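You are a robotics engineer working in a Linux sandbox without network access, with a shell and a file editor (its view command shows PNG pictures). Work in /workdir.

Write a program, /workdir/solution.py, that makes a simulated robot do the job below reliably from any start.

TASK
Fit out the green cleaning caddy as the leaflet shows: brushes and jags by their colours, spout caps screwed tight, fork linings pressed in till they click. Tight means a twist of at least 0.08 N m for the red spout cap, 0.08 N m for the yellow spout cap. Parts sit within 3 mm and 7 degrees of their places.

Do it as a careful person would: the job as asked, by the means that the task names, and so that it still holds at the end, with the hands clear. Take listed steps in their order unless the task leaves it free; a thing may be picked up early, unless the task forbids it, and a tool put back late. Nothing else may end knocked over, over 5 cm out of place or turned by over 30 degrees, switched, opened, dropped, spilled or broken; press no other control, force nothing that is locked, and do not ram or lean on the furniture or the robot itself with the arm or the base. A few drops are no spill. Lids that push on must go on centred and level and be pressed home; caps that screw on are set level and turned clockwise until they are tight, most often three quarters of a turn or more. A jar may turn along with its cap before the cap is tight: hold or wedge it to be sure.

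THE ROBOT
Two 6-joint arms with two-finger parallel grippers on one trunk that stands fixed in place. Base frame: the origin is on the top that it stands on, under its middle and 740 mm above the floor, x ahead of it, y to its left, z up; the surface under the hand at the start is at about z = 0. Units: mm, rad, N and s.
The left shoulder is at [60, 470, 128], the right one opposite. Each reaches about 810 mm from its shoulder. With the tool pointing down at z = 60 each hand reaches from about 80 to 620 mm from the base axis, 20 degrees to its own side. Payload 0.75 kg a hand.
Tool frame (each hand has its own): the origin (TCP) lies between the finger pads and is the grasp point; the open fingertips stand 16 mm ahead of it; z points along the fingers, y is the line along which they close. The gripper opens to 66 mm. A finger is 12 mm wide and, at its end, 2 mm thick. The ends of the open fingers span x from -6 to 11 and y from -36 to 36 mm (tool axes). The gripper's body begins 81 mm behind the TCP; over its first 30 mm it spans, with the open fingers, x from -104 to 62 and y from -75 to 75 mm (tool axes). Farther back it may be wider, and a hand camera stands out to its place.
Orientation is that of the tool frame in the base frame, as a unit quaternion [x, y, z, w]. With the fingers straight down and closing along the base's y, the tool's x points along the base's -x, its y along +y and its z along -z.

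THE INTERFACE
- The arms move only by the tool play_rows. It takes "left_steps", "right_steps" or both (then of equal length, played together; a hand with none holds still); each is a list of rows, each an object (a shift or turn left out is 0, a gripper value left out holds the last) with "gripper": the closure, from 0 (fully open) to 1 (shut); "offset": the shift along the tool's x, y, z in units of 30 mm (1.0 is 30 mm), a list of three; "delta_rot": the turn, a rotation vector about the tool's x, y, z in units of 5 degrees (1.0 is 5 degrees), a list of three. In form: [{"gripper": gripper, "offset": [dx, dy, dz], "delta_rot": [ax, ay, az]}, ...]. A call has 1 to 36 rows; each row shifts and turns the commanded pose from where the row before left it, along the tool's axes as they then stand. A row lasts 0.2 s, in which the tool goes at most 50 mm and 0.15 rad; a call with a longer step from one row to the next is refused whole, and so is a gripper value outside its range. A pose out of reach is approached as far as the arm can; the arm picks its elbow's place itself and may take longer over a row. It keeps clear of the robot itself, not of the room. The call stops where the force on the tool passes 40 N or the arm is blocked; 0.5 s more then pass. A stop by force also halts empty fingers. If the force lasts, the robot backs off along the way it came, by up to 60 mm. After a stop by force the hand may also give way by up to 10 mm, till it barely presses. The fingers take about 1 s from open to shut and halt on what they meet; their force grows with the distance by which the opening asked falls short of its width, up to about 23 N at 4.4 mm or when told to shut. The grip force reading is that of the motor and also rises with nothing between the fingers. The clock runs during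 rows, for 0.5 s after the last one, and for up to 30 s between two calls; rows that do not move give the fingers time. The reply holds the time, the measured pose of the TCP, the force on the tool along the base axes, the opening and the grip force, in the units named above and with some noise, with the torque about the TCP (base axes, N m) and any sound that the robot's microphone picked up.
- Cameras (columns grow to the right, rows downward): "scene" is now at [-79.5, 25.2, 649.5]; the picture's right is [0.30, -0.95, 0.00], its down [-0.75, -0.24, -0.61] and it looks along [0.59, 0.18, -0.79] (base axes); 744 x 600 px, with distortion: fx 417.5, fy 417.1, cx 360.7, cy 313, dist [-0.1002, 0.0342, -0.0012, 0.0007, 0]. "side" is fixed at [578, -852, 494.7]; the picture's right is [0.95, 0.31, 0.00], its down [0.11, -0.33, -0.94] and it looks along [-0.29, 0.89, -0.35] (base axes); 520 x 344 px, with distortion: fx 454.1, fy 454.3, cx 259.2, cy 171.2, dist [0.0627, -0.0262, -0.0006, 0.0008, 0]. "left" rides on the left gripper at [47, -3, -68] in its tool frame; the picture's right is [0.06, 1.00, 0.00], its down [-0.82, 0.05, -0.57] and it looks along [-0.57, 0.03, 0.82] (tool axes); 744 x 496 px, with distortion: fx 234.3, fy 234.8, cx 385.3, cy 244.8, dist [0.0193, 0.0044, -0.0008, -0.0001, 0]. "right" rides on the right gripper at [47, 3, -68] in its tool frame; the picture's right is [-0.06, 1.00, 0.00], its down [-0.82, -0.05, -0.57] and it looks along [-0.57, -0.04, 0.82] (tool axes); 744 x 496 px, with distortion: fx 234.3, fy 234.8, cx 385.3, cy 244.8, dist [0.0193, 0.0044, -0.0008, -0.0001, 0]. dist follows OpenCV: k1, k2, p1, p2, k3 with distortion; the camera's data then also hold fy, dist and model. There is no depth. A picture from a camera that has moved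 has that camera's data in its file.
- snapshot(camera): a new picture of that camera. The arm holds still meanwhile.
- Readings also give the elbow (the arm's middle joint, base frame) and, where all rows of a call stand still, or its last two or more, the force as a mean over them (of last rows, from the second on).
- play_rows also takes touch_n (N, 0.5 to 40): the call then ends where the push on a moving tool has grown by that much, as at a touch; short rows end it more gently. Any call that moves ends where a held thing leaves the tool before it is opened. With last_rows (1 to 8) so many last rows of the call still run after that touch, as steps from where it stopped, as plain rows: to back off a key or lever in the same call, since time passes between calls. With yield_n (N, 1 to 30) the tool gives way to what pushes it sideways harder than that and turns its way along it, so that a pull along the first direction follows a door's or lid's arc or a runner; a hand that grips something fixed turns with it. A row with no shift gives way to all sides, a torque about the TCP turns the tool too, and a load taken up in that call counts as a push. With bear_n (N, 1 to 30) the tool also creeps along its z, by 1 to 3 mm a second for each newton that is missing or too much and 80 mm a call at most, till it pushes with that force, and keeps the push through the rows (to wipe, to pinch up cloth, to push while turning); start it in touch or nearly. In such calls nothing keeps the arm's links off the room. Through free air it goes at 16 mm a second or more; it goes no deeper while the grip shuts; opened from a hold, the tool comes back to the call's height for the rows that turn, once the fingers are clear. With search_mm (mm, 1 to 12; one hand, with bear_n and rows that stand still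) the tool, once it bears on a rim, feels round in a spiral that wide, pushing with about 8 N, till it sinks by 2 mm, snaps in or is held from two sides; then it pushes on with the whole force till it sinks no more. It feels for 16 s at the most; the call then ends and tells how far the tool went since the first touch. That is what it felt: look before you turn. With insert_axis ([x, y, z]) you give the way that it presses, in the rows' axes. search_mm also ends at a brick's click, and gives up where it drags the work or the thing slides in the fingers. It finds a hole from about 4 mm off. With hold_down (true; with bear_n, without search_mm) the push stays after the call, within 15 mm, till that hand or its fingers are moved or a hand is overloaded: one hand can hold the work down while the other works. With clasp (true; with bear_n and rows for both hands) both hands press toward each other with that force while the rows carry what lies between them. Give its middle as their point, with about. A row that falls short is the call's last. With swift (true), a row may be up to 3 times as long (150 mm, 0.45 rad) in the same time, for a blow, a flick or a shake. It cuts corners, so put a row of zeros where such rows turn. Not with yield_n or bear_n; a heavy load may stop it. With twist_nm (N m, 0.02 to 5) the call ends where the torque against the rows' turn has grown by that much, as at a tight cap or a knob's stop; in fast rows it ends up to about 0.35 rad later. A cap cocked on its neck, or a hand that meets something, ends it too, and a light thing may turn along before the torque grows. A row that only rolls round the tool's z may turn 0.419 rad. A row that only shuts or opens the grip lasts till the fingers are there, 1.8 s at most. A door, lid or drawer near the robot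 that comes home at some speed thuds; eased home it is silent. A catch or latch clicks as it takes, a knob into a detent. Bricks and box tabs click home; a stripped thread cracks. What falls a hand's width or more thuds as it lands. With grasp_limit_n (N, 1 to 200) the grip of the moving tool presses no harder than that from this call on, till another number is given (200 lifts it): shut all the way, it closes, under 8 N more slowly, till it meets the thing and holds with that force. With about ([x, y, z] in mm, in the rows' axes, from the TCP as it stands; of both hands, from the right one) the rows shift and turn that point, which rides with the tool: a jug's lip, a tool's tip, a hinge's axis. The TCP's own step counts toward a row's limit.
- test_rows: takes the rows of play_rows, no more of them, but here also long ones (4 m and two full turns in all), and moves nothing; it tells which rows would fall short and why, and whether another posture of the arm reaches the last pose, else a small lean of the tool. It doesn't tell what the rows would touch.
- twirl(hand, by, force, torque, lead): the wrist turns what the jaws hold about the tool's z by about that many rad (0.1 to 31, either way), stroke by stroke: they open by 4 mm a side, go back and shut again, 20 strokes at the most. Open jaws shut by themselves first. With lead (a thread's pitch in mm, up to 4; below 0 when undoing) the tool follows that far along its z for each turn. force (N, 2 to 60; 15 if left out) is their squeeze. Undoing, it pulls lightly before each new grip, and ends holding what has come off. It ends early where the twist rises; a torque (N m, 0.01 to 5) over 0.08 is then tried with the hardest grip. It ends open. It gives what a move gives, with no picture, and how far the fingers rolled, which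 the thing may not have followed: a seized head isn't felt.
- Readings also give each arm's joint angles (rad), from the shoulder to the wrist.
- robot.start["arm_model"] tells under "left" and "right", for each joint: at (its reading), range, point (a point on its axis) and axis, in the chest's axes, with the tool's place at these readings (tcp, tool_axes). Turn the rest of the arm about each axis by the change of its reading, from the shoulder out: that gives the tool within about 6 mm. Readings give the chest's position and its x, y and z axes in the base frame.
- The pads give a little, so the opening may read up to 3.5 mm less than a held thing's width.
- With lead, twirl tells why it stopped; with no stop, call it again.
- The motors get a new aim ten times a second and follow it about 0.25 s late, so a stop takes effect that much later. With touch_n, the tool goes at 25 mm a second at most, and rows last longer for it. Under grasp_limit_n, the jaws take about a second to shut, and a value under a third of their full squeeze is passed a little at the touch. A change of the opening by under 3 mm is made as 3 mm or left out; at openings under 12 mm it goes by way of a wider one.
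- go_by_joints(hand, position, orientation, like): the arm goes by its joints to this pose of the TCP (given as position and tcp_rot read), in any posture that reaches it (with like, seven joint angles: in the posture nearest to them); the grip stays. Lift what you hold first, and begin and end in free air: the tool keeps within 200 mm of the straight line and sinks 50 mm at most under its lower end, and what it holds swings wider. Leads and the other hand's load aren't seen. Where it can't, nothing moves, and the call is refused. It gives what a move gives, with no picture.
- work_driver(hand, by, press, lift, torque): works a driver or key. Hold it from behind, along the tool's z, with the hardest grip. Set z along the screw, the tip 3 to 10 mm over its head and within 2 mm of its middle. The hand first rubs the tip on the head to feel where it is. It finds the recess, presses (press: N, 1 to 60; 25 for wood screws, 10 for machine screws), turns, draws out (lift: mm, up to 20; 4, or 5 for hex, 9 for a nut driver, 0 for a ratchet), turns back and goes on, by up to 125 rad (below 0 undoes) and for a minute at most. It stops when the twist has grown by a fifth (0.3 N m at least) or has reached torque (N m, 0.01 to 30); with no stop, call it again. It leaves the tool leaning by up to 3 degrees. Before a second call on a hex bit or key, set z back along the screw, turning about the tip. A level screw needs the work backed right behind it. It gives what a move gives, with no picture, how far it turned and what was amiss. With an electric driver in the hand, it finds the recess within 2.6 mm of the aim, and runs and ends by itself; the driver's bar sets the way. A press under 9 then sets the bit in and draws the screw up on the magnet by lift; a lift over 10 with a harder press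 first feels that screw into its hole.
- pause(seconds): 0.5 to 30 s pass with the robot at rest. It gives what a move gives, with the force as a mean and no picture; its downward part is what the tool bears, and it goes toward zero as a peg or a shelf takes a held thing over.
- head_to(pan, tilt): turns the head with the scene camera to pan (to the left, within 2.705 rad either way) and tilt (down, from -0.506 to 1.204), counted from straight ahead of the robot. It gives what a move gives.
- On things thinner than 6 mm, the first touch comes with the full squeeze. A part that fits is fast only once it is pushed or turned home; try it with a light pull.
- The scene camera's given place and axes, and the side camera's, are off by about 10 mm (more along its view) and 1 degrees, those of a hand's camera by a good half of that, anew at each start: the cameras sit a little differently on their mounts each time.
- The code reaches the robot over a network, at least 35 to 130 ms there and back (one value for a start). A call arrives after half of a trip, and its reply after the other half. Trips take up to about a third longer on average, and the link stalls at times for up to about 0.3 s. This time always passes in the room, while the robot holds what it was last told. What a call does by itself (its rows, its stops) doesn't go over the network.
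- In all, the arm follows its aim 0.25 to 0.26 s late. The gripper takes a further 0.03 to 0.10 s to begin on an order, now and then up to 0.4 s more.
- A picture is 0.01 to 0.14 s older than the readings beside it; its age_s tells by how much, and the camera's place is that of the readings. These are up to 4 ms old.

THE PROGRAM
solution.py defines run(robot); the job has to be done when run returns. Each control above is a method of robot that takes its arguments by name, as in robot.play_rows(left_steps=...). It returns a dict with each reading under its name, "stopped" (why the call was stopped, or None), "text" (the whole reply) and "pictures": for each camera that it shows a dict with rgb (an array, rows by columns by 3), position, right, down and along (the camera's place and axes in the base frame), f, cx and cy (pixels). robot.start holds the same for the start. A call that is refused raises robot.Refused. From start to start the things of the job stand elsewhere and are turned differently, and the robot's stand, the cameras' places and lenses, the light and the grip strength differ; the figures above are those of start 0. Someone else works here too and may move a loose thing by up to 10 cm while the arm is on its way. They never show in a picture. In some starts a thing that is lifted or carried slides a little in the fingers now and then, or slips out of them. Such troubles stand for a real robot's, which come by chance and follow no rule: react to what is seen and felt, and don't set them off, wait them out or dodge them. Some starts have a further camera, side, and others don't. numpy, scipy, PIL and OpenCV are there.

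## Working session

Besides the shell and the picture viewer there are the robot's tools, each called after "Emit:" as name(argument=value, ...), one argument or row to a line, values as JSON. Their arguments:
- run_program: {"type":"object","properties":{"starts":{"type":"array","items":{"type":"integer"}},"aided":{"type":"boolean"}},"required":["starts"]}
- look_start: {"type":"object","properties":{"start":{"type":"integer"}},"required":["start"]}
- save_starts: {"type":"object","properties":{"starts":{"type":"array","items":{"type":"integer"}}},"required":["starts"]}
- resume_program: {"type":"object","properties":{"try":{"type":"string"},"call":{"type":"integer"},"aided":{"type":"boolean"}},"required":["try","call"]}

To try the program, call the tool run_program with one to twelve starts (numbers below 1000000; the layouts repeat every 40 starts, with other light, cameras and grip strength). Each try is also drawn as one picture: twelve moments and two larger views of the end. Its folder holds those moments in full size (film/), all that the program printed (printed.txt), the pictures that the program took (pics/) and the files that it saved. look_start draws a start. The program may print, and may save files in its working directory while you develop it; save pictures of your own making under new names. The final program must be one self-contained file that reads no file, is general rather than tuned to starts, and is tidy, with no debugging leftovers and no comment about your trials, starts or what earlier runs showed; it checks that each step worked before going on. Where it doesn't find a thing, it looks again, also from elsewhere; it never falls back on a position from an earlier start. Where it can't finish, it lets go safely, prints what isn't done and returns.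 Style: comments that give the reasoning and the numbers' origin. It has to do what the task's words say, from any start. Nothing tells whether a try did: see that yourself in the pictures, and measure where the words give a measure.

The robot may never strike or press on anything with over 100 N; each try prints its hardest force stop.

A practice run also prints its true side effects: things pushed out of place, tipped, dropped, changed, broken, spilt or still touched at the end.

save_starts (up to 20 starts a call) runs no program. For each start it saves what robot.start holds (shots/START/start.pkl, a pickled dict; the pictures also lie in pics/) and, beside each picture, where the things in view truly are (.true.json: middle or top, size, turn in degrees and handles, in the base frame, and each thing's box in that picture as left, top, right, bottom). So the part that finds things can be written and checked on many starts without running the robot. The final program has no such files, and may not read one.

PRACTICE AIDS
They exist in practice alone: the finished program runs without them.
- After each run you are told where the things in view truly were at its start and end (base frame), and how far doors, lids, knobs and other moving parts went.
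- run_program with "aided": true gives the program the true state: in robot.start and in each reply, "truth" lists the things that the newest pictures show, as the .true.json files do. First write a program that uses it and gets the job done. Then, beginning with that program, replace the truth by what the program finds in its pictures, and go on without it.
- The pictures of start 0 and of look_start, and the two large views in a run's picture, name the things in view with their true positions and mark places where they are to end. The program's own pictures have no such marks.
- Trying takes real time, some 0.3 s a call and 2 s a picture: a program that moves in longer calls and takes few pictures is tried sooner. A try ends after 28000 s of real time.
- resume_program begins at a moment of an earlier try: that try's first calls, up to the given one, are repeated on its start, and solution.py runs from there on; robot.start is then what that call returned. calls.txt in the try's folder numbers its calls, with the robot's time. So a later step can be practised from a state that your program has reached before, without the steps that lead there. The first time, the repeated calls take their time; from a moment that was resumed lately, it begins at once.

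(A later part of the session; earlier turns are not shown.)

```bash
cd /workdir; cat src/50_arms.py src/60_world.py
```

```text
# ======================================================================================
# One arm: its readings, its moves and its camera
# ======================================================================================


STANDOFF = 45.0  # the fingers come at a part, and leave it, along their own axis from this far


def pose_of(position, quaternion):
    T = shift(*position)
    T[:3, :3] = Rotation.from_quat(quaternion).as_matrix()
    return T


def eased(count):
    """Fractions of a move, row by row, that start and end gently."""
    speeds = np.minimum(np.minimum(np.arange(count), np.arange(count)[::-1]) + 1.0, 3)
    return np.cumsum(speeds) / speeds.sum()


class Arm:
    """Poses and joint angles handed to an Arm are true ones: it allows for the errors of its readings."""

    ROW_MM, ROW_RAD = 44.0, 0.13  # within a row's limits, with room for the lead
    MOST_ROWS = 36

    def __init__(self, robot, hand):
        self.robot, self.hand = robot, hand
        self.set_errors(np.zeros(14))
        self.bias = np.zeros(6)  # the lead that this arm has turned out to need beyond lead()
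        self.held, self.pinch = None, None  # the part in the fingers, and how they have it
        self.grip = self.taken = None  # its pose in the tool's frame: as last seen, and as it was taken or last slid
        self.strained = False  # the part has been pushed since it was taken
        self.adrift = True  # the motors' aim is not known exactly
        self.sounds = ""  # what the microphone has picked up during this arm's calls
        self.barred = []  # joint angles that the robot has refused, or that no way led to
        self.trail = []  # the stops of its last route
        self.read(robot.start)
        self.aim = forward(hand, self.q)
        self.told_mount = inv(self.aim) @ View(robot.start["pictures"][hand]).camera
        self.mount, self.mounted = self.told_mount, False

    def read(self, reply):
        """Takes the readings; the pose's digits sharpen the joint angles, which come in mrad."""
        self.reply = reply
        q = np.delete(reply[self.hand + "_joint angles"], 2) * JOINT_SIGNS[self.hand]
        told = pose_of(reply[self.hand + "_position"], reply[self.hand + "_tcp_rot"])
        weight = 0.0003 / np.array([0.08] * 3 + [0.0006] * 3)
        J = jacobian(self.hand, q) * weight[:, None]
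        self.q = q + np.linalg.solve(J.T @ J + np.eye(6), J.T @ (difference(told, forward(self.hand, q)) * weight))
        self.width = reply[self.hand + "_grip_width"]
        self.force = np.array(reply[self.hand + "_contact_force"])

    def set_errors(self, errors):
        """The joints' zero errors, the shift and tilt of the arm's foot, and the shift of its hand."""
        foot = shift(*SHOULDER[self.hand])
        self.offset, self.base, self.tip = errors[:6], foot @ step(np.r_[errors[6:11], 0]) @ inv(foot), shift(*errors[11:])
        self.trim = np.eye(4)  # what is left of the errors in the posture of the latest picture

    def forward(self, joints):
        return self.base @ forward(self.hand, joints) @ self.tip @ self.trim

    def inverse(self, tool):
        return inverse(self.hand, inv(self.base) @ tool @ inv(self.tip @ self.trim))

    @property
    def joints(self):
        return self.q + self.offset

    @property
    def tool(self):
        return self.forward(self.joints)

    def camera(self, q):
        return self.forward(q + self.offset) @ self.mount

    def call(self, control, **arguments):
        reply = getattr(self.robot, control)(**arguments)
        self.read(reply)
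        self.sounds += reply.get("heard") or ""
        if reply["stopped"] or "out of reach" in reply["text"]:
            self.aim, self.adrift = forward(self.hand, self.q), True  # a stop leaves the arm aiming about where it is
        return reply

    def rows(self, rows, **options):
        return self.call("play_rows", **{self.hand + "_steps": rows}, **options)

    def play(self, aims, still=0, **options):
        """Takes the motors' aim through these poses; returns the last reply."""
        rows, passed, start = [], [], self.aim
        for aim in aims:
            v = unstep(inv(self.aim) @ aim)
            count = int(max(np.linalg.norm(v[:3]) / 49, np.linalg.norm(v[3:]) / 0.148)) + 1
            for k in range(count):
                row = unstep(inv(step(v * k / count)) @ step(v * (k + 1) / count))
                rows.append({"offset": (row[:3] / 30).tolist(), "delta_rot": (row[3:] / (5 * DEG)).tolist()})
            passed += [aim] * count
            self.aim = aim
        passed += [self.aim] * still
        rows += [{} for _ in range(still)]
        for first in range(0, len(rows), self.MOST_ROWS):
            batch = rows[first:first + self.MOST_ROWS]
            # A row that falls short would put all later rows off course, so longer moves are tested first.
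            verdict = self.robot.test_rows(**{self.hand + "_steps": batch})["text"] if len(batch) > 4 else ""
            if "fall short" in verdict:
                note("SHORT", verdict)  # DEV
                self.barred.append(inverse(self.hand, passed[first + int(re.search(r"row (\d+)", verdict).group(1)) - 1]) + self.offset)
                self.aim, self.adrift = passed[first - 1] if first else start, True
                raise Setback("the arm can't go that way")
            reply = self.rows(batch, **options)
            if reply["stopped"]:
                break
        return reply

    def follow(self, path, learn=0.4, **options):
        """Moves through true joint angles, one set a row, and takes a share of its miss into the bias."""
        aims, last, heading = [], self.joints, np.zeros(6)
        for q in path:
            heading = np.clip(heading + (q - last) / 0.002, -1, 1)
            aims.append(forward(self.hand, q - self.offset + lead(q, heading) + self.bias))
            last = q
        reply = self.play(aims, **options)
        if not reply["stopped"]:
            self.bias = np.clip(self.bias + learn * np.clip(last - self.joints, -0.012, 0.012), -0.03, 0.03)
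        return reply

    def paced(self, path, row_mm):
        """Joint angles row by row along a finely given path."""
        tools = forward(self.hand, path)
        turned = np.einsum("nij,nij->n", tools[1:, :3, :3], tools[:-1, :3, :3])
        cost = np.maximum(np.linalg.norm(np.diff(tools[:, :3, 3], axis=0), axis=1) / row_mm,
                          np.arccos(np.clip((turned - 1) / 2, -1, 1)) / (self.ROW_RAD * min(1, row_mm / 15)))
        run = np.r_[0, np.cumsum(cost + 1e-9)]
        count = int(np.ceil(run[-1] + min(2, run[-1])))
        return np.array([np.interp(eased(count) * run[-1], run, joint) for joint in path.T]).T

    def line(self, target, row_mm=20.0, **options):
        """Moves the tool straight to a pose."""
        if self.adrift:
            self.anchor()
        here = self.tool
        way = difference(target, here)
        path = self.inverse(np.array([nudged(here, way * s) for s in np.linspace(0, 1, 25)]))
        if np.isnan(path).any():
            raise Setback("a pose is out of reach")
        return self.follow(self.paced(path, row_mm), **options)

    def travel(self, stops):
        """Moves through sets of joint angles, easing off at each."""
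        self.trail = stops
        legs = [self.paced(np.linspace(a, b, 30), self.ROW_MM) for a, b in zip(stops, stops[1:])]
        return self.follow(np.vstack(legs))

    def settle(self, target, within=1.0, point=(0, 0, 0), tries=4):
        """Repeats a short move until a point of the tool has come that close to where it belongs."""
        for _ in range(tries):
            if np.linalg.norm(apply(self.tool, point) - apply(target, point)) < within:
                return
            self.follow([self.inverse(target)], still=1)

    def approach(self, target, touch_n):
        """Moves straight to a pose among other things, gently, with a pause to correct the aim."""
        way = difference(target, self.tool)
        reply = self.line(nudged(target, -way * 8 / max(8, np.linalg.norm(way[:3]))), 5, touch_n=touch_n)
        return reply if reply["stopped"] else self.line(target, 3, touch_n=touch_n)

    def withdraw(self, start):
        """Backs off along the fingers from about this pose, as far as the joints allow."""
        tools = np.array([start @ shift(0, 0, -back) for back in np.linspace(STANDOFF, 0, 6)])
        self.line(tools[in_range(self.hand, self.inverse(tools), 0.02).argmax()], 10)

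    def wipe(self, tools):
        """Moves through poses, one a row, whatever stands in the way: the soft joints give about 1 mm for each newton."""
        path = self.inverse(np.array(tools))
        if np.isnan(path).any():
            raise Setback("a pose is out of reach")
        self.follow(path, learn=0)

    def yielding(self, point):
        """How a point of the tool gives way for each mm that a push from below lifts it."""
        levers = np.array([apply(self.forward(self.joints + change), point) for change in np.eye(6) / 1000]) - apply(self.tool, point)
        way = levers.T @ (levers[:, 2] / JOINT_STIFFNESS)
        return way / way[2]

    def press(self, force, **options):
        """Bears straight down, whichever way the tool leans."""
        reply = self.rows([{}] * 6, bear_n=force, insert_axis=(-self.tool[2, :3]).tolist(), **options)
        self.adrift = True
        return reply

    def anchor(self):
        """Has the arm stay where it is, pushing on nothing. Rows only add to the aim, so it drifts after stops."""
        self.aim, self.adrift = forward(self.hand, self.q + lead(self.q, 0) + self.bias), False
        self.call("go_by_joints", hand=self.hand, position=self.aim[:3, 3].tolist(),
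                  orientation=Rotation.from_matrix(self.aim[:3, :3]).as_quat().tolist(),
                  like=np.insert(self.q * JOINT_SIGNS[self.hand], 2, 0).tolist())

    def open_to(self, width, **options):
        return self.rows([{"gripper": float(np.clip(1 - width / FULL_OPENING, 0, 1))}], **options)

    def look(self):
        """A picture from the hand's camera, placed where that camera truly is."""
        view = View(self.robot.snapshot(camera=self.hand)["pictures"][self.hand])
        q = inverse(self.hand, view.camera @ inv(self.told_mount))
        if np.abs(q - self.q).max() < 0.05:
            self.q = q  # the picture's pose is newer and finer than the last readings
        self.trim = np.eye(4)
        view.arm, view.q, view.camera = self, self.q, self.camera(self.q)
        view.blockers = [(fingers(round(self.width)), inv(self.mount))]
        return view

    def calibrate_mount(self, view):
        """Finds how the camera sits on the hand from the outline of the open fingers."""
        solid = finger_lines(FULL_OPENING)
        view.camera, view.blockers = self.told_mount, []
        outline = Outline(view, solid, np.eye(4), limit=80)
        brightness = np.log(cv2.GaussianBlur(view.rgb.astype(np.float32).mean(2), (0, 0), 1.5) + 10)
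        points, best = apply(inv(view.camera), outline.points), np.zeros(3)
        for pitch, count in (((2, 2, 3), 8), ((0.7, 0.7, 1), 3)):
            grid = best + np.array(list(itertools.product(range(-count, count + 1), repeat=3))) * pitch
            uv = view.pixels(points - grid[:, None])
            inner, outer = (view.sample(uv + side * outline.across, brightness) for side in (4, -4))
            best = grid[np.clip(inner - outer, -0.7, 0.7).mean(1).argmin()]  # dark inside, light outside
        view.camera = camera = view.camera @ shift(*best)
        fit = Fit([view], solid, lambda x: camera @ step(x) @ inv(camera), [3] * 3 + [0.01] * 3, reaches=(8, 6, 4, 3))
        note("mount", "%.2f" % fit.support, unstep(inv(self.told_mount) @ inv(fit.pose) @ camera))  # DEV
        if fit.support > 0.55:
            self.mount, self.mounted = inv(fit.pose) @ camera, True
        view.camera, view.blockers = self.tool @ self.mount, [(fingers(round(self.width)), inv(self.mount))]
# ======================================================================================
# What is known of the bench, and finding parts in pictures
# ======================================================================================

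class Part:
    def __init__(self, kind):
        self.kind = kind
        self.pose = None  # None while it is lost or in a hand
        self.views = []  # the latest pictures that show it at this pose
        self.lean = LEVEL
        self.place = None  # where it has been fitted
        self.last_seen = np.array([300.0, 0.0, MAT])
        self.shunned = []  # tool poses from which it has been tried in vain

    @property
    def middle(self):
        return apply(self.pose, self.kind.solid.centre)


FOUND, SURE = 0.58, 0.7  # true matches score from 0.65 to 0.95, false ones mostly under 0.5
LEVEL, LOOSE, FREE = 0.012, 0.04, 0.25  # how far a part may lean (rad): on a level, in a socket, over an edge
Match = collections.namedtuple("Match", "score pose lean views")
NO_MATCH = Match(0.0, None, LEVEL, [])


def best_of(matches):
    return max(matches, key=lambda match: match.score, default=NO_MATCH)


class World:
    def __init__(self, survey, places):
        self.survey, self.places = survey, places
        self.parts = [Part(place.kind) for place in places]
        self.surveyed = False

    @property
    def caddy(self):
        return self.survey.caddy

    def lost(self):
        held = [arm.held for arm in self.survey.arms.values()]
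        return [part for part in self.parts if part.pose is None and part not in held]

    def ground(self):
        return [(solid, self.caddy) for solid in (TABLE, MAT_SHAPE)]

    def things(self, without=()):
        """What stands on the ground."""
        parts = [(part.kind.solid, part.pose) for part in self.parts if part.pose is not None and part not in without]
        return [(solid, self.caddy) for solid in [CADDY] + HOLDERS] + parts

    def room(self):
        return [(solid, self.caddy) for solid in LEAFLETS + [OTHER_KIT, WALLS]] + [(solid, np.eye(4)) for solid in ROBOT_PARTS]

    def obstacles(self, without=()):
        return self.ground() + self.things(without) + self.room()

    def hazards(self, without=()):
        """The obstacles and, until the parts have been found, all the space that they might fill."""
        return self.obstacles(without) + ([] if self.surveyed else [(UNSEEN, self.caddy)])

    def level(self, xy):
        """The height of the ground, a fixture or a fitted part; minus infinity off the table."""
        levels = np.full(len(xy), -np.inf)
        for solid, pose in self.ground() + self.things([part for part in self.parts if not part.place]):
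            if np.linalg.norm(xy - apply(pose, solid.centre)[:2], axis=1).min() < solid.radius:
                levels = np.max([levels] + [piece.top(xy, pose) for piece in solid.pieces], axis=0)
        return levels

    def sunk(self, part):
        """How far the part has to rise to be clear of the holder, pocket or edge that it sits in."""
        points = apply(part.pose, part.kind.solid.skin[0][::4])
        return np.clip((self.level(points[:, :2]) - points[:, 2]).max(), 0, 45)

    def prepare(self, view):
        """Takes the light's colour from the bare mat and table, and readies the view for colours."""
        grid = np.mgrid[-300:420:14, -420:420:14].reshape(2, -1).T
        on_mat = MAT_SHAPE.distance(np.c_[grid, np.full(len(grid), MAT)]) < 0.1
        points = apply(self.caddy, np.c_[grid, np.where(on_mat, MAT, 0) + 0.5])
        shown = view.shows(points, self.obstacles(), 0)
        colours = view.sample(view.project(points[shown])[None])[0] if shown.any() else view.rgb.reshape(-1, 3)
        if shown.any():
            colours = colours / np.where(on_mat[shown, None], 1, (0.97, 0.81, 0.62))  # the table's wood against the mat
        brightness = colours.mean(1, keepdims=True) + 1
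        view.balance(np.median(colours / brightness, axis=0) * np.median(brightness))
        return view

    # ---- rating and fitting a pose

    def best_views(self, part, centre, views, count=3):
        """The views that show most of a place, from close by and from different sides."""
        probes = centre + np.vstack([np.zeros(3), np.eye(3), -np.eye(3)[:2]]) * 0.5 * part.kind.solid.radius
        others, chosen = self.obstacles([part]), []
        worth = np.array([view.shows(probes, others, 0).mean() ** 2 / np.linalg.norm(view.eye - centre) for view in views])
        while len(chosen) < count and worth.max(initial=0) > 1 / 1200:
            chosen.append(views[worth.argmax()])
            worth *= [min(1, angle_between(view.eye - centre, chosen[-1].eye - centre) / (35 * DEG)) for view in views]
        return chosen

    def rate(self, part, views, pose, lean, reaches=(6, 4, 3), limit=150, expected=False):
        """Fits a pose of the part to some views, and rates it from 0 to 1 by edges and colours.

        A part that is expected there need not show its key colour.
        """
        kind, solid = part.kind, part.kind.solid
        others = in_the_way(views, apply(pose, solid.centre), solid.radius + 10, self.obstacles([part]))
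        spread = [6, 6, 6 if lean == FREE else 1.5, lean, lean, 0.2]
        for foot in apply(self.caddy, np.reshape(kind.sockets, (-1, 3))) if pose[2, 2] > 0.98 else ():
            if np.linalg.norm(foot - pose[:3, 3]) < 8:  # a holder tells the height better than a picture does
                pose, spread[2] = shift(0, 0, foot[2] - pose[2, 3]) @ pose, 0.1
        fit = fit_freely(views, solid, pose, spread, others, solid.centre, reaches=reaches, limit=limit)
        patches = [Patches(view, solid, fit.pose, others, 2, slip) for view, slip in zip(views, fit.slips)]
        colour = sum(p.support * p.share for p in patches) / max(sum(p.share for p in patches), 0.3)
        keyed = np.concatenate([p.suits[p.colours == COLOURS.index(kind.key)] for p in patches])
        doubt = max(0, 0.4 - keyed.mean()) if len(keyed) > 4 * expected else 0.1  # brushes, for one, differ by their collars alone
        doubt += max(0, 0.4 - max(p.share for p in patches))
        return Match((fit.support + colour) / 2 - 0.6 * doubt - 0.1 * lean, fit.pose, lean, views)

    def plausible(self, part, match):
        """The match, marked down if it has the part floating or sunk into something."""
        points = apply(match.pose, part.kind.solid.skin[0][::3])
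        gaps = np.min([solid.distance(apply(inv(pose), points)) for solid, pose in self.obstacles([part])], axis=0)
        loose = np.array([solid.distance(apply(inv(pose), points)) for solid, pose in self.things([part]) + self.room()]).min(0)
        upside_down = match.pose[2, 2] < -0.7  # rare, and from afar a block looks the same both ways
        return match._replace(score=match.score - 0.02 * max(0, abs(gaps.min()) - 5) - 2 * np.mean(loose < -1.5) - 0.03 * upside_down)

    def resting_poses(self, kind, xy):
        """The ways that a part may lie at a place: on the level there, or tipped over an edge nearby."""
        rim = ring(0.8 * kind.solid.radius, 0, sides=12)
        levels = np.maximum(0, self.level(np.r_[[xy], xy + rim[:, :2]]))
        downhill = (levels.mean() - levels[1:]) @ rim
        for orientation in (orientation for rest in kind.rests for orientation in kind.yawed(rest)):
            yield kind.laid(orientation, xy, levels[0]), LEVEL
            if 3 < np.ptp(levels) < 20 and np.linalg.norm(downhill) > 1:
                tipped = turn(np.cross(EZ, unit(downhill)) * min(0.33, np.ptp(levels) / kind.solid.radius)) @ orientation
                yield kind.laid(tipped, xy, levels.min()), FREE

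    def guesses(self, part, views, xy, span):
        """For each way that the part may lie, where round xy it best matches the pictures."""
        solid, level = part.kind.solid, max(0, self.level(np.array([xy]))[0])
        others = in_the_way(views, (*xy, level), 2 * solid.radius, self.things([part]) + self.room())
        mm_per_px = np.linalg.norm(views[0].eye - (*xy, level)) / views[0].f
        blur = max(1.5, 0.05 * solid.radius / mm_per_px)  # half a step of yaw moves an edge about that far
        steps = np.arange(-span, span + 1e-6, blur * mm_per_px)
        offsets = np.array([(x, y, 0) for x in steps for y in steps])
        for pose, lean in self.resting_poses(part.kind, xy):
            middle, scores, shares = apply(pose, solid.centre), 0, 0
            for view in views:
                outline, patches = Outline(view, solid, pose, others, 50), Patches(view, solid, pose, others, 5)
                if patches.share > 0.15 and len(outline.uv) >= 6:
                    moves = (view.project(middle + offsets) - view.project(middle))[:, None]
                    scores += patches.share * (view.on_edges(outline.uv + moves, outline.across, blur).mean(1) +
                                               view.in_colour(patches.uv + moves, patches.colours) @ patches.weights) / 2
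                    shares += patches.share
            if shares:
                yield scores.max() / max(shares, 0.4), shift(*offsets[scores.argmax()]) @ pose, lean, blur

    def locate(self, part, views, xy, span):
        """The best match for the part round xy, however it lies."""
        guesses = sorted(self.guesses(part, views[:2], xy, span), key=lambda guess: -guess[0])[:5]
        if not guesses or guesses[0][0] < 0.35:
            return NO_MATCH
        reaches = np.geomspace(max(6, 2.5 * guesses[0][3]), 3, 4).round().astype(int)
        matches = [self.rate(part, views, pose, lean, reaches, 80) for _, pose, lean, _ in guesses]
        best = best_of(matches)
        starts = [best.pose]
        if 0.45 < best.score < SURE:
            middle = shift(*apply(best.pose, part.kind.solid.centre))
            starts += [middle @ turn(sign * 0.25 * axis) @ inv(middle) @ best.pose for axis in (EX, EY) for sign in (1, -1)]
        matches += [self.rate(part, views, pose, FREE, reaches + 1, 80) for pose in starts]
        return best_of(self.plausible(part, match) for match in matches)

    # ---- finding parts

    def proposals(self, part, view):
        """Places where the picture shows about as much of the part's key colour as it should, with weights."""
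        kind, expected = part.kind, part.kind.key_area
        _, _, stats, centres = cv2.connectedComponentsWithStats(cv2.medianBlur(view.mask(kind.key), 3) & view.valid)
        rays = view.rays(centres[1:])
        falls = np.minimum(rays[:, 2], -0.01)
        areas = stats[1:, cv2.CC_STAT_AREA] * ((view.eye[2] - 25) / falls / view.f) ** 2 * (rays @ view.camera[:3, 2]) ** 3
        fitting = (falls < -0.3) & (areas > 0.12 * expected) & (areas < 4 * expected)
        for height in kind.key_heights if fitting.any() else ():
            levels = np.arange(110, -1, -2)
            points = view.eye + rays[fitting, None] * ((levels + height - view.eye[2]) / falls[fitting, None])[..., None]
            landed = levels <= self.level(points[..., :2].reshape(-1, 2)).reshape(-1, len(levels)) + 1
            points = points[np.arange(len(points)), landed.argmax(1)]
            distances = np.linalg.norm(points - view.eye, axis=1)
            good = landed.any(1) & (distances < 520) & view.shows(points, self.obstacles([part]), 0)
            weights = 200 / np.maximum(distances, 200) / (1 + np.log(areas[fitting] / expected) ** 2)
            # With a known thing behind it, the colour most likely belongs to that.
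            behind = view.on_level(centres[1:][fitting], MAT + 2)
            weights[~in_sight(view.eye, behind, self.things([part]) + self.room(), 2)] *= 0.05
            yield from zip(points[good, :2], weights[good])

    def search(self, part, views):
        """The best match for a part in the holders' free sockets or where its colour shows."""
        kind, best = part.kind, NO_MATCH
        for foot in kind.sockets:
            pose = self.caddy @ shift(*foot)
            chosen = self.best_views(part, apply(pose, kind.solid.centre) + 0.5 * kind.sunk * EZ, views)
            if chosen and not any(other.pose is not None and apart(other.pose, pose)[0] < 15 for other in self.parts):
                best = best_of([best, self.rate(part, chosen, pose, LOOSE, (8, 6, 4, 3))])
        if best.score > FOUND:
            return best
        span = 6 + 0.6 * kind.solid.radius
        found = [(*xy, weight) for view in views for xy, weight in self.proposals(part, view)]
        found = np.array(found).reshape(-1, 3)
        for _ in range(5):
            if best.score > SURE or not len(found):
                break
            close = np.linalg.norm(found[:, None, :2] - found[:, :2], axis=2) < span
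            group = close[(close @ found[:, 2]).argmax()]
            xy, weight, found = np.average(found[group, :2], 0, found[group, 2]), found[group, 2].sum(), found[~group]
            chosen = self.best_views(part, np.r_[xy, max(0, self.level(xy[None])[0]) + 0.5 * kind.solid.radius], views)
            match = self.locate(part, chosen, xy, span) if chosen else NO_MATCH
            note("    try", kind.name, xy, "w%.1f n%d %.2f" % (weight, len(chosen), match.score), show(part, match))  # DEV
            best = best_of([best, match])
        return best

    def detect(self, views, parts):
        """Looks for those of these parts that are lost: the plainest first, since they hide and mimic others."""
        for part in 2 * sorted(parts, key=lambda part: (not part.kind.sockets, -part.kind.key_area)):
            if part.pose is None:
                match = self.search(part, views)
                note("  detect", part.kind.name, "%.2f" % match.score, show(part, match))  # DEV
                if match.score > FOUND:
                    _, part.pose, part.lean, part.views = match

    # ---- keeping track of parts

    def confirm(self, part, view):
        """Sharpens the part's pose by a new picture, or marks it lost if it isn't there."""
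        match = self.rate(part, [view], part.pose, part.lean, (10, 6, 4, 3), expected=True)
        if match.score < SURE:
            match = best_of([match, self.locate(part, [view], part.middle[:2], 6 + 0.6 * part.kind.solid.radius)])
        note("  confirm", part.kind.name, "%.2f" % match.score, show(part, match))  # DEV
        if match.score < FOUND - 0.08:
            part.last_seen, part.pose, part.views = part.middle, None, []
            return False
        earlier = part.views[:2] if np.linalg.norm(apply(match.pose, part.kind.solid.centre) - part.middle) < 10 else []
        if earlier:
            together = best_of(self.rate(part, [view] + earlier, match.pose, lean, (6, 4, 3), 200) for lean in {match.lean, FREE})
            note("  together", len(together.views), "%.2f" % together.score, show(part, together))  # DEV
            match = together if together.score > min(SURE, match.score - 0.1) else match
        _, part.pose, part.lean, part.views = match
        return True

    def review(self, view, without=()):
        """Looks afresh for any loose part close by whose colours are gone from its place."""
        for part in self.parts:
            if part.pose is not None and not part.place and part not in without and np.linalg.norm(part.middle - view.eye) < 280:
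                patches = Patches(view, part.kind.solid, part.pose, self.obstacles([part]), 2)
                keyed = patches.suits[patches.colours == COLOURS.index(part.kind.key)]
                if patches.share > 0.7 and len(keyed) > 3 and keyed.mean() < 0.3 and not self.confirm(part, view):
                    self.detect([view], [part])

    def refit_grip(self, view):
        """Finds how the held part sits in the fingers: as it was taken or, if that fits worse, slid or swung.

        A swing shows so little that it is believed only on good evidence, or once the part has been pushed.
        """
        arm = view.arm
        solid, tool = arm.held.kind.squeezed(arm.pinch, arm.width), arm.tool
        pad = shift(*arm.pinch.pad) @ turn(swing(EZ, unit(-tool[2, :3] * (1, 0, 1))))  # with z the way that the part would slide

        def attempt(start, spread):
            fit = Fit([view], solid, lambda x: tool @ pad @ step(x) @ start @ inv(pad) @ arm.taken, spread,
                      self.things(), reaches=(12, 8, 5, 3) if spread[0] > 0.9 else (6, 4, 3), limit=200, noise=1.0)
            return Match((fit.support + Patches(view, solid, fit.pose, self.things()).support) / 2, fit.pose, FREE, [view])

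        # The pads fix the part's y and its turns about x and z.
        match = attempt(np.eye(4), (0.8, 0.3, 0.8, 0.012, 0.025, 0.015))
        starts = [(0, 0)] if match.score > 0.78 else itertools.product((0, 5, 11), (0, -0.25, 0.25))
        slid = best_of(attempt(shift(0, 0, slide) @ rot_y(swung), (1, 0.5, 4, 0.03, 0.15, 0.04)) for slide, swung in starts)
        note("  grip %.2f %.2f" % (match.score, slid.score), *(grip_text(arm, inv(tool) @ m.pose) for m in (match, slid)))  # DEV
        arm.grip = inv(tool) @ match.pose
        if slid.score > max(match.score + (0.02 if arm.strained else 0.08), 0.55):
            arm.grip = arm.taken = inv(tool) @ slid.pose
        view.blockers.append((solid, inv(arm.mount) @ arm.grip))

    def refit_seated(self, part, view):
        """Sharpens the pose of a fitted part, which has no more than its play to move in."""
        others = in_the_way([view], part.middle, part.kind.solid.radius, self.obstacles([part]))
        fit = fit_freely([view], part.kind.solid, part.pose, (0.7, 0.7, 0.5, 0.008, 0.008, 0.015), others, reaches=(5, 4, 3), noise=1.0)
        note("  host %.2f %d" % (fit.support, fit.count), fit.x[:3], np.degrees(fit.x[3:6]))  # DEV
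        if fit.support > 0.5:
            part.pose = fit.pose
```

```bash
cd /workdir; cat src/45_models.py src/47_kinds.py src/40_hand.py; cat dev/bundle.py dev/live.py dev/core.py dev/hooks.py
```

```text
# ======================================================================================
# The shapes of the job, fitted to close pictures from the hand cameras. A part's origin is
# the middle of its foot and its z points up when it is in its place.
# ======================================================================================

MAT = 12.0  # the mat's top over the table
DECK = 42.0  # the caddy's deck over the table
END_TOP, PIN_TOP = 62.1, 62.5  # the tops of the caddy's two end blocks and of the guide's pin


def caddy_shape():
    """The caddy in its own frame: origin on the table under its middle, y along it, label at -x."""
    pieces = [box((-72, 72), (-150, 150), (MAT, DECK), "green"), lathe([(2.7, DECK), (2.7, PIN_TOP)], "pale", (42, 45), 12)]
    marks = [rectangle((-32, 75), (57.2, 106.2), DECK), rectangle((-30, -102), (35.2, 35.2), DECK),
             rectangle((38, -40), (45.2, 45.2), DECK), ring(25.6, DECK, (-36, -28), 48), ring(4.4, DECK, (42, 105), 16)]
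    for side in (1, -1):
        pieces.append(box((-74.6, 74.6), (145.2 * side, 178.6 * side), (MAT, END_TOP), "green", bevel=2.5))
        pieces.append(box((71.7 * side, 74.9 * side), (-150, 150), (MAT, 48.9), "green"))
        marks.append(rectangle((0, 162 * side), (70.8, 16.8), END_TOP))
    return Solid(pieces, [Mark(points, EZ) for points in marks], rounded=True)


def block_shape():
    bands = (("blue", -52.5, -17.5), ("yellow", -17.5, 17.5), ("red", 17.5, 52.5))
    marks = [Mark(ring(2.75, 40, (x, y), 12), EZ) for x in (-15, 15) for y in (-35, 0, 35)]
    for y in (-17.5, 17.5):
        marks += [Mark([(-28, y, z), (28, y, z)], EZ * (z - 20)) for z in (0, 40)]
        marks += [Mark([(x, y, 0), (x, y, 40)], EX * x) for x in (-28, 28)]
    return Solid([box((-28, 28), ys, (0, 40), colour) for colour, *ys in bands], marks)


def tin_shape():
    return Solid([lathe([(25, 0), (25, 22)], "pale", sides=36), lathe([(25.1, 22), (25.1, 30)], "blue", sides=36)],
                 [Mark(ring(19.5, 30, sides=36), EZ, "pale")] +
                 [Mark(ring(25.1, 22, sides=36)[[k - 1, k]], rot_z((k - 0.5) * np.pi / 18)[:3, 0]) for k in range(36)])


def guide_shape():
    return Solid([lathe([(8.85, 0), (9.45, 4), (9.85, 11.9), (4.55, 30)], "brass")],
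                 [Mark(ring(3.1, 30, sides=16), EZ, "black"), Mark(ring(3.1, 0, sides=16), -EZ, "black")])


def bottle_shape(colour, half, shoulder, top, label_half, bands):
    """A square bottle with the same bands (colour, from, to) on all four sides."""
    marks = [Mark(ring(7.8, top), EZ)]
    for quarter in range(4):
        R = rot_z(quarter * np.pi / 2)
        for band, low, high in bands:
            corners = [(half, -label_half, low), (half, label_half, low), (half, label_half, high), (half, -label_half, high)]
            marks.append(Mark(apply(R, corners), R[:3, 0], band))
    return Solid([box((-half, half), (-half, half), (0, shoulder), colour, bevel=3.2),
                  lathe([(9.7, shoulder - 1), (9.7, top)], colour)], marks, rounded=True)


def cap_shape(colour):
    return Solid([lathe([(13.45, 0), (13.45, 17.4)], colour), lathe([(7, 17.4), (3.9, 23)], colour, sides=16),
                  lathe([(3.9, 23), (1.95, 40)], colour, sides=12)], [Mark(ring(11, 0), -EZ)])


def rod_shape(colour, neck, neck_top, head, head_top, tip, metal):
    """A jag or a brush: a stem, a coloured collar, a neck and a head."""
    return Solid([lathe([(2.3, 0), (2.3, 14)], "brass", sides=12), lathe([(4.5, 14), (4.5, 25.7)], colour, sides=16),
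                  lathe([(neck, 25.7), (neck, neck_top)], "brass", sides=8),
                  lathe([(head, neck_top), (head, head_top), (0.5, tip)], metal, sides=16)], spacing=1.5)


def handle_shape():
    return Solid([lathe([(3.9, 0), (3.9, 21.2)], "brass", sides=12), lathe([(7.9, 21.2), (8.9, 29.6), (8.4, 41)], "walnut"),
                  lathe([(8.4, 41), (12, 62), (12, 97), (8, 110)], "walnut")])


def fork_shape():
    def plate(*corners):
        return prism([(side * x, z) for x, z in corners for side in (1, -1)], (-8, 8), "black")
    horns = [box((25.9 * side, 42 * side), (-8, 8), (107.7, 140), "black") for side in (1, -1)]
    return Solid([plate((35, 0), (35, 45.5), (26.9, 70)), plate((26.9, 70), (42, 100), (42, 107.7))] + horns)


def lining_shape():
    pieces = []
    for side in (1, -1):
        half = [(0, 8.4), (25.3 * side, 8.4), (25.3 * side, 43.4), (19.7 * side, 43.4), (0, 19.1)]
        pieces += [prism(half, (-12.5, 12.5), "orange"), box((-25.3, 25.3), (9.5 * side, 12.5 * side), (0, 8.4), "orange")]
    return Solid(pieces)


def leaflet_shape(ys):
    return Solid([prism([(198, 0), (204, 0), (367, 266), (361, 266)], ys)])


CADDY = caddy_shape()
# What stands fast round the caddy, in the caddy's frame: what things may rest on, and the rest.
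TABLE = Solid([box((-420, 440), (-1300, 432), (-60, 0))])
MAT_SHAPE = Solid([box((-113.4, 194), (-429, 428), (0, MAT))])
RACK_SOCKETS = [(145, y, 18.5) for y in range(-140, 141, 56)]  # where the foot of a part in a holder stands
FORK_SOCKETS, HANDLE_SOCKET = [(135, 235, 15), (135, 305, 15)], (100, -395, 16)
HOLDERS = [Solid([box((134, 156), (-160, 160), (0, 31.5))]), Solid([box((87, 114), (-408.5, -382), (0, 38))]),
           Solid([box((x - 44.5, x + 44.5), (y - 16, y + 16), (0, 38)) for x, y, _ in FORK_SOCKETS])]
LEAFLETS = [leaflet_shape((-215, 215)), leaflet_shape((-1100, -620))]
OTHER_KIT = Solid([box((-120, 200), (-1200, -442), (0, MAT)), box((-110, 190), (-1200, -477), (MAT, 110))])
WALLS = Solid([box((-700, 600), (453, 600), (-50, 900)), box((495, 600), (-1300, 600), (-50, 900))])
UNSEEN = Solid([box((-330, 440), (-470, 432), (0, 100)), box((85, 185), (217, 323), (0, 160)), box((81, 120), (-414, -376), (0, 130))])
# The robot's own head post and the feet of its arms, in the base frame, and the berth that test_rows gives those feet.
ROBOT_PARTS = [Solid([lathe([(55, 0), (55, 100)], sides=12),
                      Piece(np.vstack([ring(28, 100, sides=12), ring(28, 700, (-90, 0), 12)]))])]
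ROBOT_PARTS += [Solid([lathe([(108, 0), (108, 22)], at=shoulder[:2], sides=12), lathe([(88, 22), (66, 180)], at=shoulder[:2], sides=12)])
                for shoulder in SHOULDER.values()]
BERTH = Solid([lathe([(130, 0), (130, 80)], sides=12), lathe([(68, 80), (68, 200)], sides=12)])
# ======================================================================================
# The kinds of part: how they can lie, how they can be held, and where each one belongs
# ======================================================================================

ROUND = 24  # a round part counts as having this many equal turns
UPRIGHT, ON_SIDE, UPSIDE_DOWN, FLAT = np.eye(4), rot_y(90 * DEG), rot_y(180 * DEG), rot_x(90 * DEG)

# The pads meet a part at `point`, closing along `axis`. `pad` is the spot of the pads that
# lies there, in the tool's frame; they carry best at their middle, 6 mm from their ends.
Pinch = collections.namedtuple("Pinch", "point axis width cost pad", defaults=(0.0, (3, 0, 10)))
NOT_TO_FIT = 6.0  # the cost of a pinch that will only do to get a part out of a corner


class Kind:
    """`rests` are the ways it may be found, and `parks` those in which it is safe to put it down.

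    `key` is the colour that gives it away; it may stand `sunk` deep in one of the holders' `sockets`.
    The jaws come at it `spare` mm wider than it is. A `slender` part swings easily in the fingers,
    and a `soft` one is flattened by them.
    """

    def __init__(self, name, solid, symmetry, key, parks, rests, pinches, sockets=(), sunk=0.0, slender=False, soft=False):
        self.name, self.solid, self.key, self.sockets, self.sunk = name, solid, key, sockets, sunk
        self.slender, self.soft = slender, soft
        self.spare = 14.0 if slender else 22.0
        self.drop = 4.0 if slender else 0.0  # how far it may slide down its hole by itself
        self.parks, self.rests, self.pinches = parks, parks + rests, pinches
        self.turns = np.array([rot_z(2 * np.pi * k / symmetry) for k in range(symmetry)])

    def yawed(self, rest):
        """The rest at every 15 degrees of yaw that makes a difference."""
        count = ROUND // len(self.turns) if abs(rest[2, 2]) > 0.99 else ROUND
        return [rot_z(2 * np.pi * k / ROUND) @ rest for k in range(count)]

    def laid(self, orientation, xy, level):
        """The pose with this orientation that has its middle over xy and rests on a level."""
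        middle = apply(orientation, self.solid.centre)
        foot = apply(orientation, self.solid.corners)[:, 2].min()
        return shift(xy[0] - middle[0], xy[1] - middle[1], level - foot) @ orientation

    def squeezed(self, pinch, width):
        """Its shape between fingers that stand so far apart."""
        squash = np.diag(np.r_[1 - (1 - width / pinch.width) * np.abs(pinch.axis), 1])
        return self.solid.moved(shift(*pinch.point) @ squash @ inv(shift(*pinch.point))) if self.soft else self.solid

    def spun_like(self, pose, other):
        """The pose turned about the part's own axis, as far as its symmetry allows, to be most like another."""
        M, pitch = pose[:3, :3].T @ other[:3, :3], 2 * np.pi / len(self.turns)
        angle = np.arctan2(M[1, 0] - M[0, 1], M[0, 0] + M[1, 1])
        return pose @ rot_z(angle if len(self.turns) == ROUND else round(angle / pitch) * pitch)

    def key_area(self):
        """The key colour's area in a picture: on average a body shows a quarter of its surface."""
        keyed = self.solid.skin[2] == COLOURS.index(self.key)
        return keyed.sum() / 600 * sum(piece.hull.area for piece in self.solid.pieces) / 4

    def key_heights(self):
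        """How high over its support the key colour may show; heights close together count as one."""
        points, _, colours = self.solid.skin
        keyed = points[colours == COLOURS.index(self.key)]
        heights = sorted(np.percentile(apply(self.laid(rest, (0, 0), 0), keyed)[:, 2], 65) for rest in self.rests)
        return heights[:1] + heights[-1:] if heights[-1] - heights[0] > 20 else [np.mean(heights)]

    def grasps(self):
        """Pinches from every 15 degrees round the closing line that leave the hand clear of the part."""
        grasps = []
        for pinch in self.pinches:
            across = turn(swing(EY, pinch.axis)) @ DOWN
            flips = (0, np.pi) if len(self.turns) == 1 or pinch.axis[2] else (0,)  # else a turn of the part does it
            tools = np.array([shift(*pinch.point) @ across @ rot_y(lean) @ rot_z(flip) @ inv(shift(*pinch.pad))
                              for lean in np.arange(24) * 15 * DEG for flip in flips])
            clear = gripper(pinch.width + 4).gaps(tools, [(self.solid, np.eye(4))], 5) > 0.7
            grasps += [Grasp(tool, pinch) for tool in tools[clear]]
        return grasps


Grasp = collections.namedtuple("Grasp", "tool pinch")  # the tool's pose in the part's frame


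def bottle_kind(name, colour, key, half, shoulder, top, label_half, bands):
    pinches = [Pinch((0, 0, shoulder * 0.5), EY, 2 * half), Pinch((0, 0, shoulder * 0.75), EY, 2 * half, 0.2),
               Pinch((0, 0, 12), EY, 2 * half, 2.0), Pinch((0, 0, shoulder - 8), EY, 2 * half, 1.5),
               Pinch((0, 0, 7), EY, 2 * half, NOT_TO_FIT)]
    pinches += [Pinch((0, 0, top - 6), rot_z(angle * DEG)[:3, 1], 19.4, 3.0) for angle in (0, 30, 60)]
    return Kind(name, bottle_shape(colour, half, shoulder, top, label_half, bands), 4, key, [UPRIGHT, ON_SIDE], [], pinches)


def cap_kind(colour):
    pinches = [Pinch((0, 0, 10), EY, 26.7), Pinch((0, 0, 25), EY, 7.4, NOT_TO_FIT, (3, 0, 13))]
    return Kind(colour + " cap", cap_shape(colour), ROUND, colour, [UPRIGHT, ON_SIDE], [rot_y(117 * DEG)], pinches)


def rod_kind(colour, name, head, solid):
    # Only pads that cover most of the collar keep a rod from swinging when its foot is pushed.
    pinches = [Pinch((0, 0, 20), EY, 9.0, 0.0, (3, 0, 12)), Pinch((0, 0, 20), EY, 9.0, 1.5, (3, 0, 14)),
               Pinch((0, 0, 45), EY, 2 * head, NOT_TO_FIT, (3, 0, 13))]
    return Kind(f"{colour} {name}", solid, ROUND, colour, [rot_y(88 * DEG)], [], pinches, RACK_SOCKETS, 14, slender=True)


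BLOCK = Kind("tip block", block_shape(), 1, "yellow", [UPRIGHT, FLAT, inv(FLAT)], [ON_SIDE, inv(ON_SIDE), UPSIDE_DOWN],
             [Pinch((0, 0, 32), EX, 56), Pinch((0, 0, 20), EX, 56, 0.3), Pinch((0, 0, 20), EZ, 40, 0.3),
              Pinch((0, 26, 32), EX, 56, 4.0), Pinch((0, -26, 32), EX, 56, 4.0)])
GUIDE = Kind("brass guide", guide_shape(), ROUND, "brass", [UPRIGHT, rot_y(102 * DEG)], [rot_y(87 * DEG)],
             [Pinch((0, 0, 11), EY, 19.6), Pinch((0, 0, 14), EY, 19.6, 2.0, (3, 0, 14))])
TIN = Kind("patch tin", tin_shape(), ROUND, "blue", [UPRIGHT, ON_SIDE], [UPSIDE_DOWN],
           [Pinch((0, 0, 24), EY, 50.2), Pinch((0, 0, 15), EY, 50, 0.2)])
JAGS = {colour: rod_kind(colour, "jag", head, rod_shape(colour, 2, 36.4, head, 53, 57, "brass"))
        for colour, head in (("red", 2.5), ("yellow", 3.2), ("blue", 4.4))}
BRUSHES = {colour: rod_kind(colour, "brush", head, rod_shape(colour, 0.9, 32, head, 73.5, 75, "copper"))
           for colour, head in (("red", 2.7), ("yellow", 3.5), ("blue", 4.3))}
SOLVENT = bottle_kind("solvent bottle", "brown", "brown", 22, 72.3, 86, 17, (("pale", 32.3, 51.4), ("red", 51.4, 57.5)))
OIL = bottle_kind("oil bottle", "pale", "yellow", 17, 66.3, 80, 13, (("yellow", 46.4, 51.1),))
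RED_CAP, YELLOW_CAP = cap_kind("red"), cap_kind("yellow")
HANDLE = Kind("rod handle", handle_shape(), ROUND, "walnut", [ON_SIDE], [],
              [Pinch((0, 0, 69), EY, 24), Pinch((0, 0, 85), EY, 24, 0.6)], [HANDLE_SOCKET], 22)
FORK = Kind("fork", fork_shape(), 2, "black", [FLAT, UPRIGHT], [],
            [Pinch((0, 0, z), EY, 16, (z - 62) / 40) for z in (62, 76, 83, 90)] + [Pinch((0, 0, 70), EX, 54, 1.0)],
            FORK_SOCKETS, 23)
LINING = Kind("fork lining", lining_shape(), 2, "orange", [UPRIGHT, FLAT], [ON_SIDE, UPSIDE_DOWN],
              [Pinch((0, 0, 14), EY, 25), Pinch((0, 0, 21), EX, 50.2), Pinch((0, 0, 32), EX, 50.2, 0.6)] +
              [Pinch((x, 8, 21.6), EZ, 43.2, NOT_TO_FIT) for x in (21, -21)], soft=True)

# A place is a pose in its host's frame. The host is the caddy (None) or the part in an earlier
# place, and `depth` is how far the part travels in it.
Place = collections.namedtuple("Place", "name kind host pose depth fix", defaults=(None,))


def leaflet():
    """The places in the leaflet's order."""
    yield Place("tip block", BLOCK, None, shift(-32, 75, DECK - 20), 20)
    yield Place("brass guide", GUIDE, None, shift(42, 45, DECK), PIN_TOP - DECK)
    yield Place("patch tin", TIN, None, shift(-36, -28, DECK - 14), 14)
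    for row, kinds in ((-15, JAGS), (15, BRUSHES)):
        for y, colour in ((35, "red"), (0, "yellow"), (-35, "blue")):
            yield Place(kinds[colour].name, kinds[colour], "tip block", shift(row, y, 26.2), 13.8)
    yield Place("solvent bottle", SOLVENT, None, shift(38, -40, DECK - 24), 24)
    yield Place("oil bottle", OIL, None, shift(-30, -102, DECK - 24), 24)
    yield Place("red cap", RED_CAP, "solvent bottle", shift(0, 0, 78.8), 7.2, "screw")
    yield Place("yellow cap", YELLOW_CAP, "oil bottle", shift(0, 0, 72.8), 7.2, "screw")
    yield Place("rod handle", HANDLE, None, shift(42, 105, DECK - 22), 22)
    for name, y in (("left fork", 162), ("right fork", -162)):
        yield Place(name, FORK, None, shift(0, y, END_TOP - 42), 42)
    for side in ("left", "right"):
        yield Place(side + " lining", LINING, side + " fork", shift(0, 0, 100), 31.4, "click")


CAP_PITCH = 3.0  # mm a turn
CAP_TWIST = 0.18  # N m: the 0.08 asked for, and as much again for the wrist's friction
# ======================================================================================
# The gripper's shape, measured in the hand cameras' pictures (tool frame)
# ======================================================================================

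FULL_OPENING = 66.0


class Setback(Exception):
    """A step did not come off; the job looks again and has another go at it."""


def finger_lines(width):
    """Stretches of the fingers' outline as their own camera sees it, y counted out from the pad."""
    stretches = [((14.56, 15.5, -15), (8.38, 1.8, 16), -0.45, 0.93), ((8.04, 0, 16.08), (-1.56, 0, 16.19), 0.15, 0.85),
                 ((-1.56, 0, 16.19), (-21.69, 5.56, -40), 0.05, 1.1), ((-8.89, 19.85, -30), (-0.15, 9.75, -5), -0.2, 0.2),
                 ((3.11, 1.87, -5), (10.19, 6.34, -43.7), 0.65, 0.93)]
    marks = []
    for side in (1, -1):
        for a, b, *ends in stretches:
            points = np.add(a, np.outer(ends[::side], np.subtract(b, a))) + (0, width / 2, 0)
            marks.append(Mark(points * (1, side, 1), (0.57, 0, -0.82)))
    return Solid([box((0, 1), (0, 1), (-300, -299))], marks, spacing=1.0)


@functools.lru_cache(maxsize=None)
def fingers(width):
    """Both fingers, a little generous, for what they hide in a picture."""
    blade = [(9, 0, 17), (-2, 0, 17), (9, 2.5, 17), (-2, 2.5, 17), (22, 25, -45), (26, 5, -45), (-24, 5, -45), (-22, 25, -45)]
    root = list(itertools.product((-26, 30), (5, 32), (-40, -66)))
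    return Solid([Piece(np.add(corners, (0, width / 2, 0)) * (1, side, 1))
                  for corners in (blade, root) for side in (1, -1)], spacing=50)


@functools.lru_cache(maxsize=None)
def gripper(width):
    """The whole hand up to the wrist. Its body is given 3 mm more than it has, its fingers none."""
    blade = [(8.5, 0, 16), (-2, 0, 16), (8.5, 2.3, 16), (-2, 2.3, 16), (23, 27, -45), (29, 6, -45), (-24, 6, -45), (-21, 27, -45)]
    root = list(itertools.product((-24, 29), (6, 28), (-45, -70)))
    jaws = [Piece(np.add(corners, (0, width / 2, 0)) * (1, side, 1)) for corners in (blade, root) for side in (1, -1)]
    rail, motor = box((-24, 28), (-78, 78), (-67, -103)), box((-60, 25), (-23, 23), (-82, -165))
    cameras = [box((25, 66), (-10, 10), (-66, -95)), box((-115, -57), (-28, 28), (-89, -141))]
    return Solid(jaws + [rail, motor, box((-40, 40), (-40, 40), (-150, -240))] + cameras)
from viz import *
from scipy.spatial import cKDTree
def bundle(make,th,sig,obs,poses,psig,reaches=(5,4,3,3),verbose=True):
    """obs: (view, group, key, others); make(th,key)->Solid; poses[group]: pose in the view's world"""
    names=list(th); t0=np.array([th[n] for n in names],float); t=t0.copy(); ts=np.array([sig.get(n,sig.get('*',3)) for n in names])
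    G=len(poses); X=np.zeros((G,6)); nt=len(t); N=nt+6*G
    pr=np.r_[ts,np.array(psig if np.ndim(psig)>1 else [psig]*G).ravel()]**-2.
    for reach in reaches:
        S={}
        for key in set(o[2] for o in obs):
            s=make(dict(zip(names,t)),key); D=[]
            for i in range(nt):
                tt=t.copy();tt[i]+=.002
                p=make(dict(zip(names,tt)),key).edges.points
                d,j=cKDTree(p).query(s.edges.points); D.append(np.where(d[:,None]<.02,(p[j]-s.edges.points)/.002,0))
            S[key]=s,np.array(D).reshape(nt,-1,3)
        rows=[]
        for view,g,key,others in obs:
            s,D=S[key]; P=poses[g]@step(X[g]); o=Outline(view,s,P,others);o.index=cKDTree(s.edges.points).query(o.points)[1] if len(o.points) else []
            if len(o.uv)<6: continue
            o.scan(reach+1); off,w=o.peaks(); m0=o.misses(P); J=np.zeros((len(m0),nt+6))
            for i in range(nt): J[:,i]=(((view.project(apply(P,o.points+.01*D[i][o.index]))-o.uv)*o.across).sum(1)-m0)/.01
            for i in range(6):
                d=np.zeros(6);d[i]=1e-2 if i<3 else 1e-4
                J[:,nt+i]=(o.misses(poses[g]@step(X[g]+d))-m0)/d[i]
            rows.append((g,J,m0,off,w))
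        dx=np.zeros(N)
        for sc in np.geomspace(reach*.7,max(.6,reach*.2),4):
            H=np.diag(pr); b=-pr*(np.r_[t-t0,X.ravel()]+dx); rs=[];sup=[]
            for g,J,m0,off,w in rows:
                ix=np.r_[:nt,nt+6*g:nt+6*g+6]; now=m0+J@dx[ix]
                l=w*np.exp(-.5*((off-now[:,None])/sc)**2); c=l.argmax(1); r=np.arange(len(c)); W=l[r,c]*4; e=off[r,c]-now
                H[np.ix_(ix,ix)]+=J.T@(J*W[:,None]); b[ix]+=J.T@(W*e); rs.append(e[W>.5]); sup.append(np.mean(W>.8))
            dx+=np.linalg.solve(H,b)
        t+=dx[:nt]; X+=dx[nt:].reshape(G,6)
    sd=np.sqrt(np.diag(np.linalg.inv(H)))
    if verbose:
        print('rms %.2f'%np.sqrt(np.mean(np.concatenate(rs)**2)),'support',np.percentile(sup,[0,25,50,100]))
        print(' '.join(f'{n}={v:.2f}({s:.2f})' for n,v,s in zip(names,t,sd)))
    return dict(zip(names,t)),[p@step(x) for p,x in zip(poses,X)],np.array(sup)
from core import *
import core,rec,os,re,traceback
exec(open('/workdir/dev/hooks.py').read(),core.__dict__)
def go(robot,start):
    core.ROBOT[0]=robot;core.load_truth(start);core.START[0]=start
    try: core.run(robot)
    except Exception as e:
        robot.note('CRASH',traceback.format_exc());print('CRASH',repr(e)[:100])
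def live(robot):
    core.LIVE[0]=True
    go(rec.Rec(robot),int(re.search(r'start(\d+)',os.getcwd()).group(1)))
VIEWS={}
def replay(run,upto=10**9,quiet=False):
    r=rec.Replay(run,upto);r.quiet=quiet;core.ROBOT[0]=r;core.START[0]=int(re.search(r"start(\d+)",run).group(1));core.load_truth(core.START[0]);job=core.Job(r)
    VIEWS.clear();look=core.Arm.look
    def spy(self):
        v=look(self);VIEWS[r.n]=v;return v
    core.Arm.look=spy
    try: job.run()
    except r.End: pass
    except core.Setback as e: print('Setback',e)
    finally: core.Arm.look=look
    return job
"""Loads the source modules into one namespace."""
import os
os.environ.setdefault('OPENBLAS_NUM_THREADS','1')
import glob as _g
for _f in sorted(_g.glob('/workdir/src/*.py')):
    exec(compile(open(_f).read(),_f,'exec'))
np.set_printoptions(precision=2,suppress=True,linewidth=170)
"""Logging hooks for the DEV lines."""
import time as _time, json as _json, glob as _glob, os as _os, re as _re
ROBOT=[None]; TRUE0=[]; SURVEY=[None]
def note(*a):
    if ROBOT[0] is not None: ROBOT[0].note('%5.0f'%_time.process_time(),*a)
def pose_text(T): return '(%.1f,%.1f,%.1f t%.1f a%d y%.1f)'%(*T[:3,3],np.degrees(np.arccos(min(1,abs(T[2,2])))),np.degrees(np.arctan2(T[1,2],T[0,2])),np.degrees(np.arctan2(-T[0,1],T[1,1])))
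_NAMES={'three colour tip block':'tip block','patch tin':'patch tin','brass rod guide':'brass guide','wooden rod handle':'rod handle','caddy fork':'fork','orange fork lining':'fork lining','square solvent bottle':'solvent bottle','square oil bottle':'oil bottle','red spout cap':'red cap','yellow spout cap':'yellow cap'}
for _c in('red','yellow','blue'): _NAMES[_c+' bore brush']=_c+' brush';_NAMES[_c+' patch jag']=_c+' jag'
def load_truth(s):
    TRUE0[:]=[t for f in _glob.glob(f'/workdir/shots/{s%40}/pics/*.true.json') for t in _json.load(open(f))['things']]
def truth_caddy():
    return shift(310,190+min(t['centre'][1] for t in TRUE0 if t['name']=='caddy fork')-425,0)
_init=Survey.__init__
def _spy(self,*a):
    _init(self,*a);SURVEY[0]=self
Survey.__init__=_spy
def to_true(T): return truth_caddy()@inv(SURVEY[0].caddy)@T
def show(part,m):
    if m.pose is None: return 'none'
    T=to_true(m.pose);c=apply(T,part.kind.solid.centre);T[:3,3]=c;s=pose_text(T)+' lean'*int(m.lean>.1)+' DOWN'*int(m.pose[2,2]<-.7)
    L=[t for t in list(getattr(ROBOT[0],'truth',None) or [])+TRUE0 if _NAMES.get(t['name'])==part.kind.name]
    if L:
        t=min(L,key=lambda t:np.linalg.norm(c-t['centre']));d=c-t['centre']
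        s+=(' err %.1f,%.1f,%.1f t%d'%(*d,t['tilt'])) if np.linalg.norm(d)<30 else ' FAR'
    return s
def grip_text(arm,grip):
    pad=shift(*arm.pinch.pad);v=unstep(inv(pad)@grip@inv(arm.taken)@pad)
    return '[%.1f %.1f %.1f | %.1f %.1f %.1f]'%(*v[:3],*np.degrees(v[3:]))
def vtext(v): return '[%.1f %.1f %.1f | %.1f %.1f %.1f]'%(*v[:3],*np.degrees(v[3:]))
def chosen_places(places):
    try: only=_json.load(open('/workdir/dev/only.json')).get(str(START[0]))
    except Exception: only=None
    return [p for p in places if not only or any(o in p.name for o in only)]
START=[0]
import pickle as _pickle
_look=Bench.look
LIVE=[False]
def _state(job):
    w=job.world
    return dict(k=job.robot.n,parts=[(p.kind.name,p.pose,p.place and p.place.name) for p in w.parts],caddy=w.caddy,truth=job.robot.truth,x=w.survey.x,first=w.survey.first_guess,
      arms={h:dict(q=a.q,mount=a.mount,width=a.width,held=w.parts.index(a.held) if a.held else None,grip=a.grip,taken=a.taken,pinch=a.pinch and tuple(a.pinch),trim=a.trim) for h,a in job.arms.items()})
def _spylook(self,arm,about=()):
    v=_look(self,arm,about)
    if LIVE[0] and self.world.surveyed:
        d=_state(self);d.update(hand=arm.hand,f=v.f,centre=v.centre,camera=v.camera,q=v.q,tool=arm.tool,width=arm.width,mount=arm.mount,trim=arm.trim,held=arm.held and arm.held.kind.name,grip=arm.grip,about=[p.kind.name for p in about if p])
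        _pickle.dump(d,open('views.pkl','ab'))
    return v
Bench.look=_spylook
```

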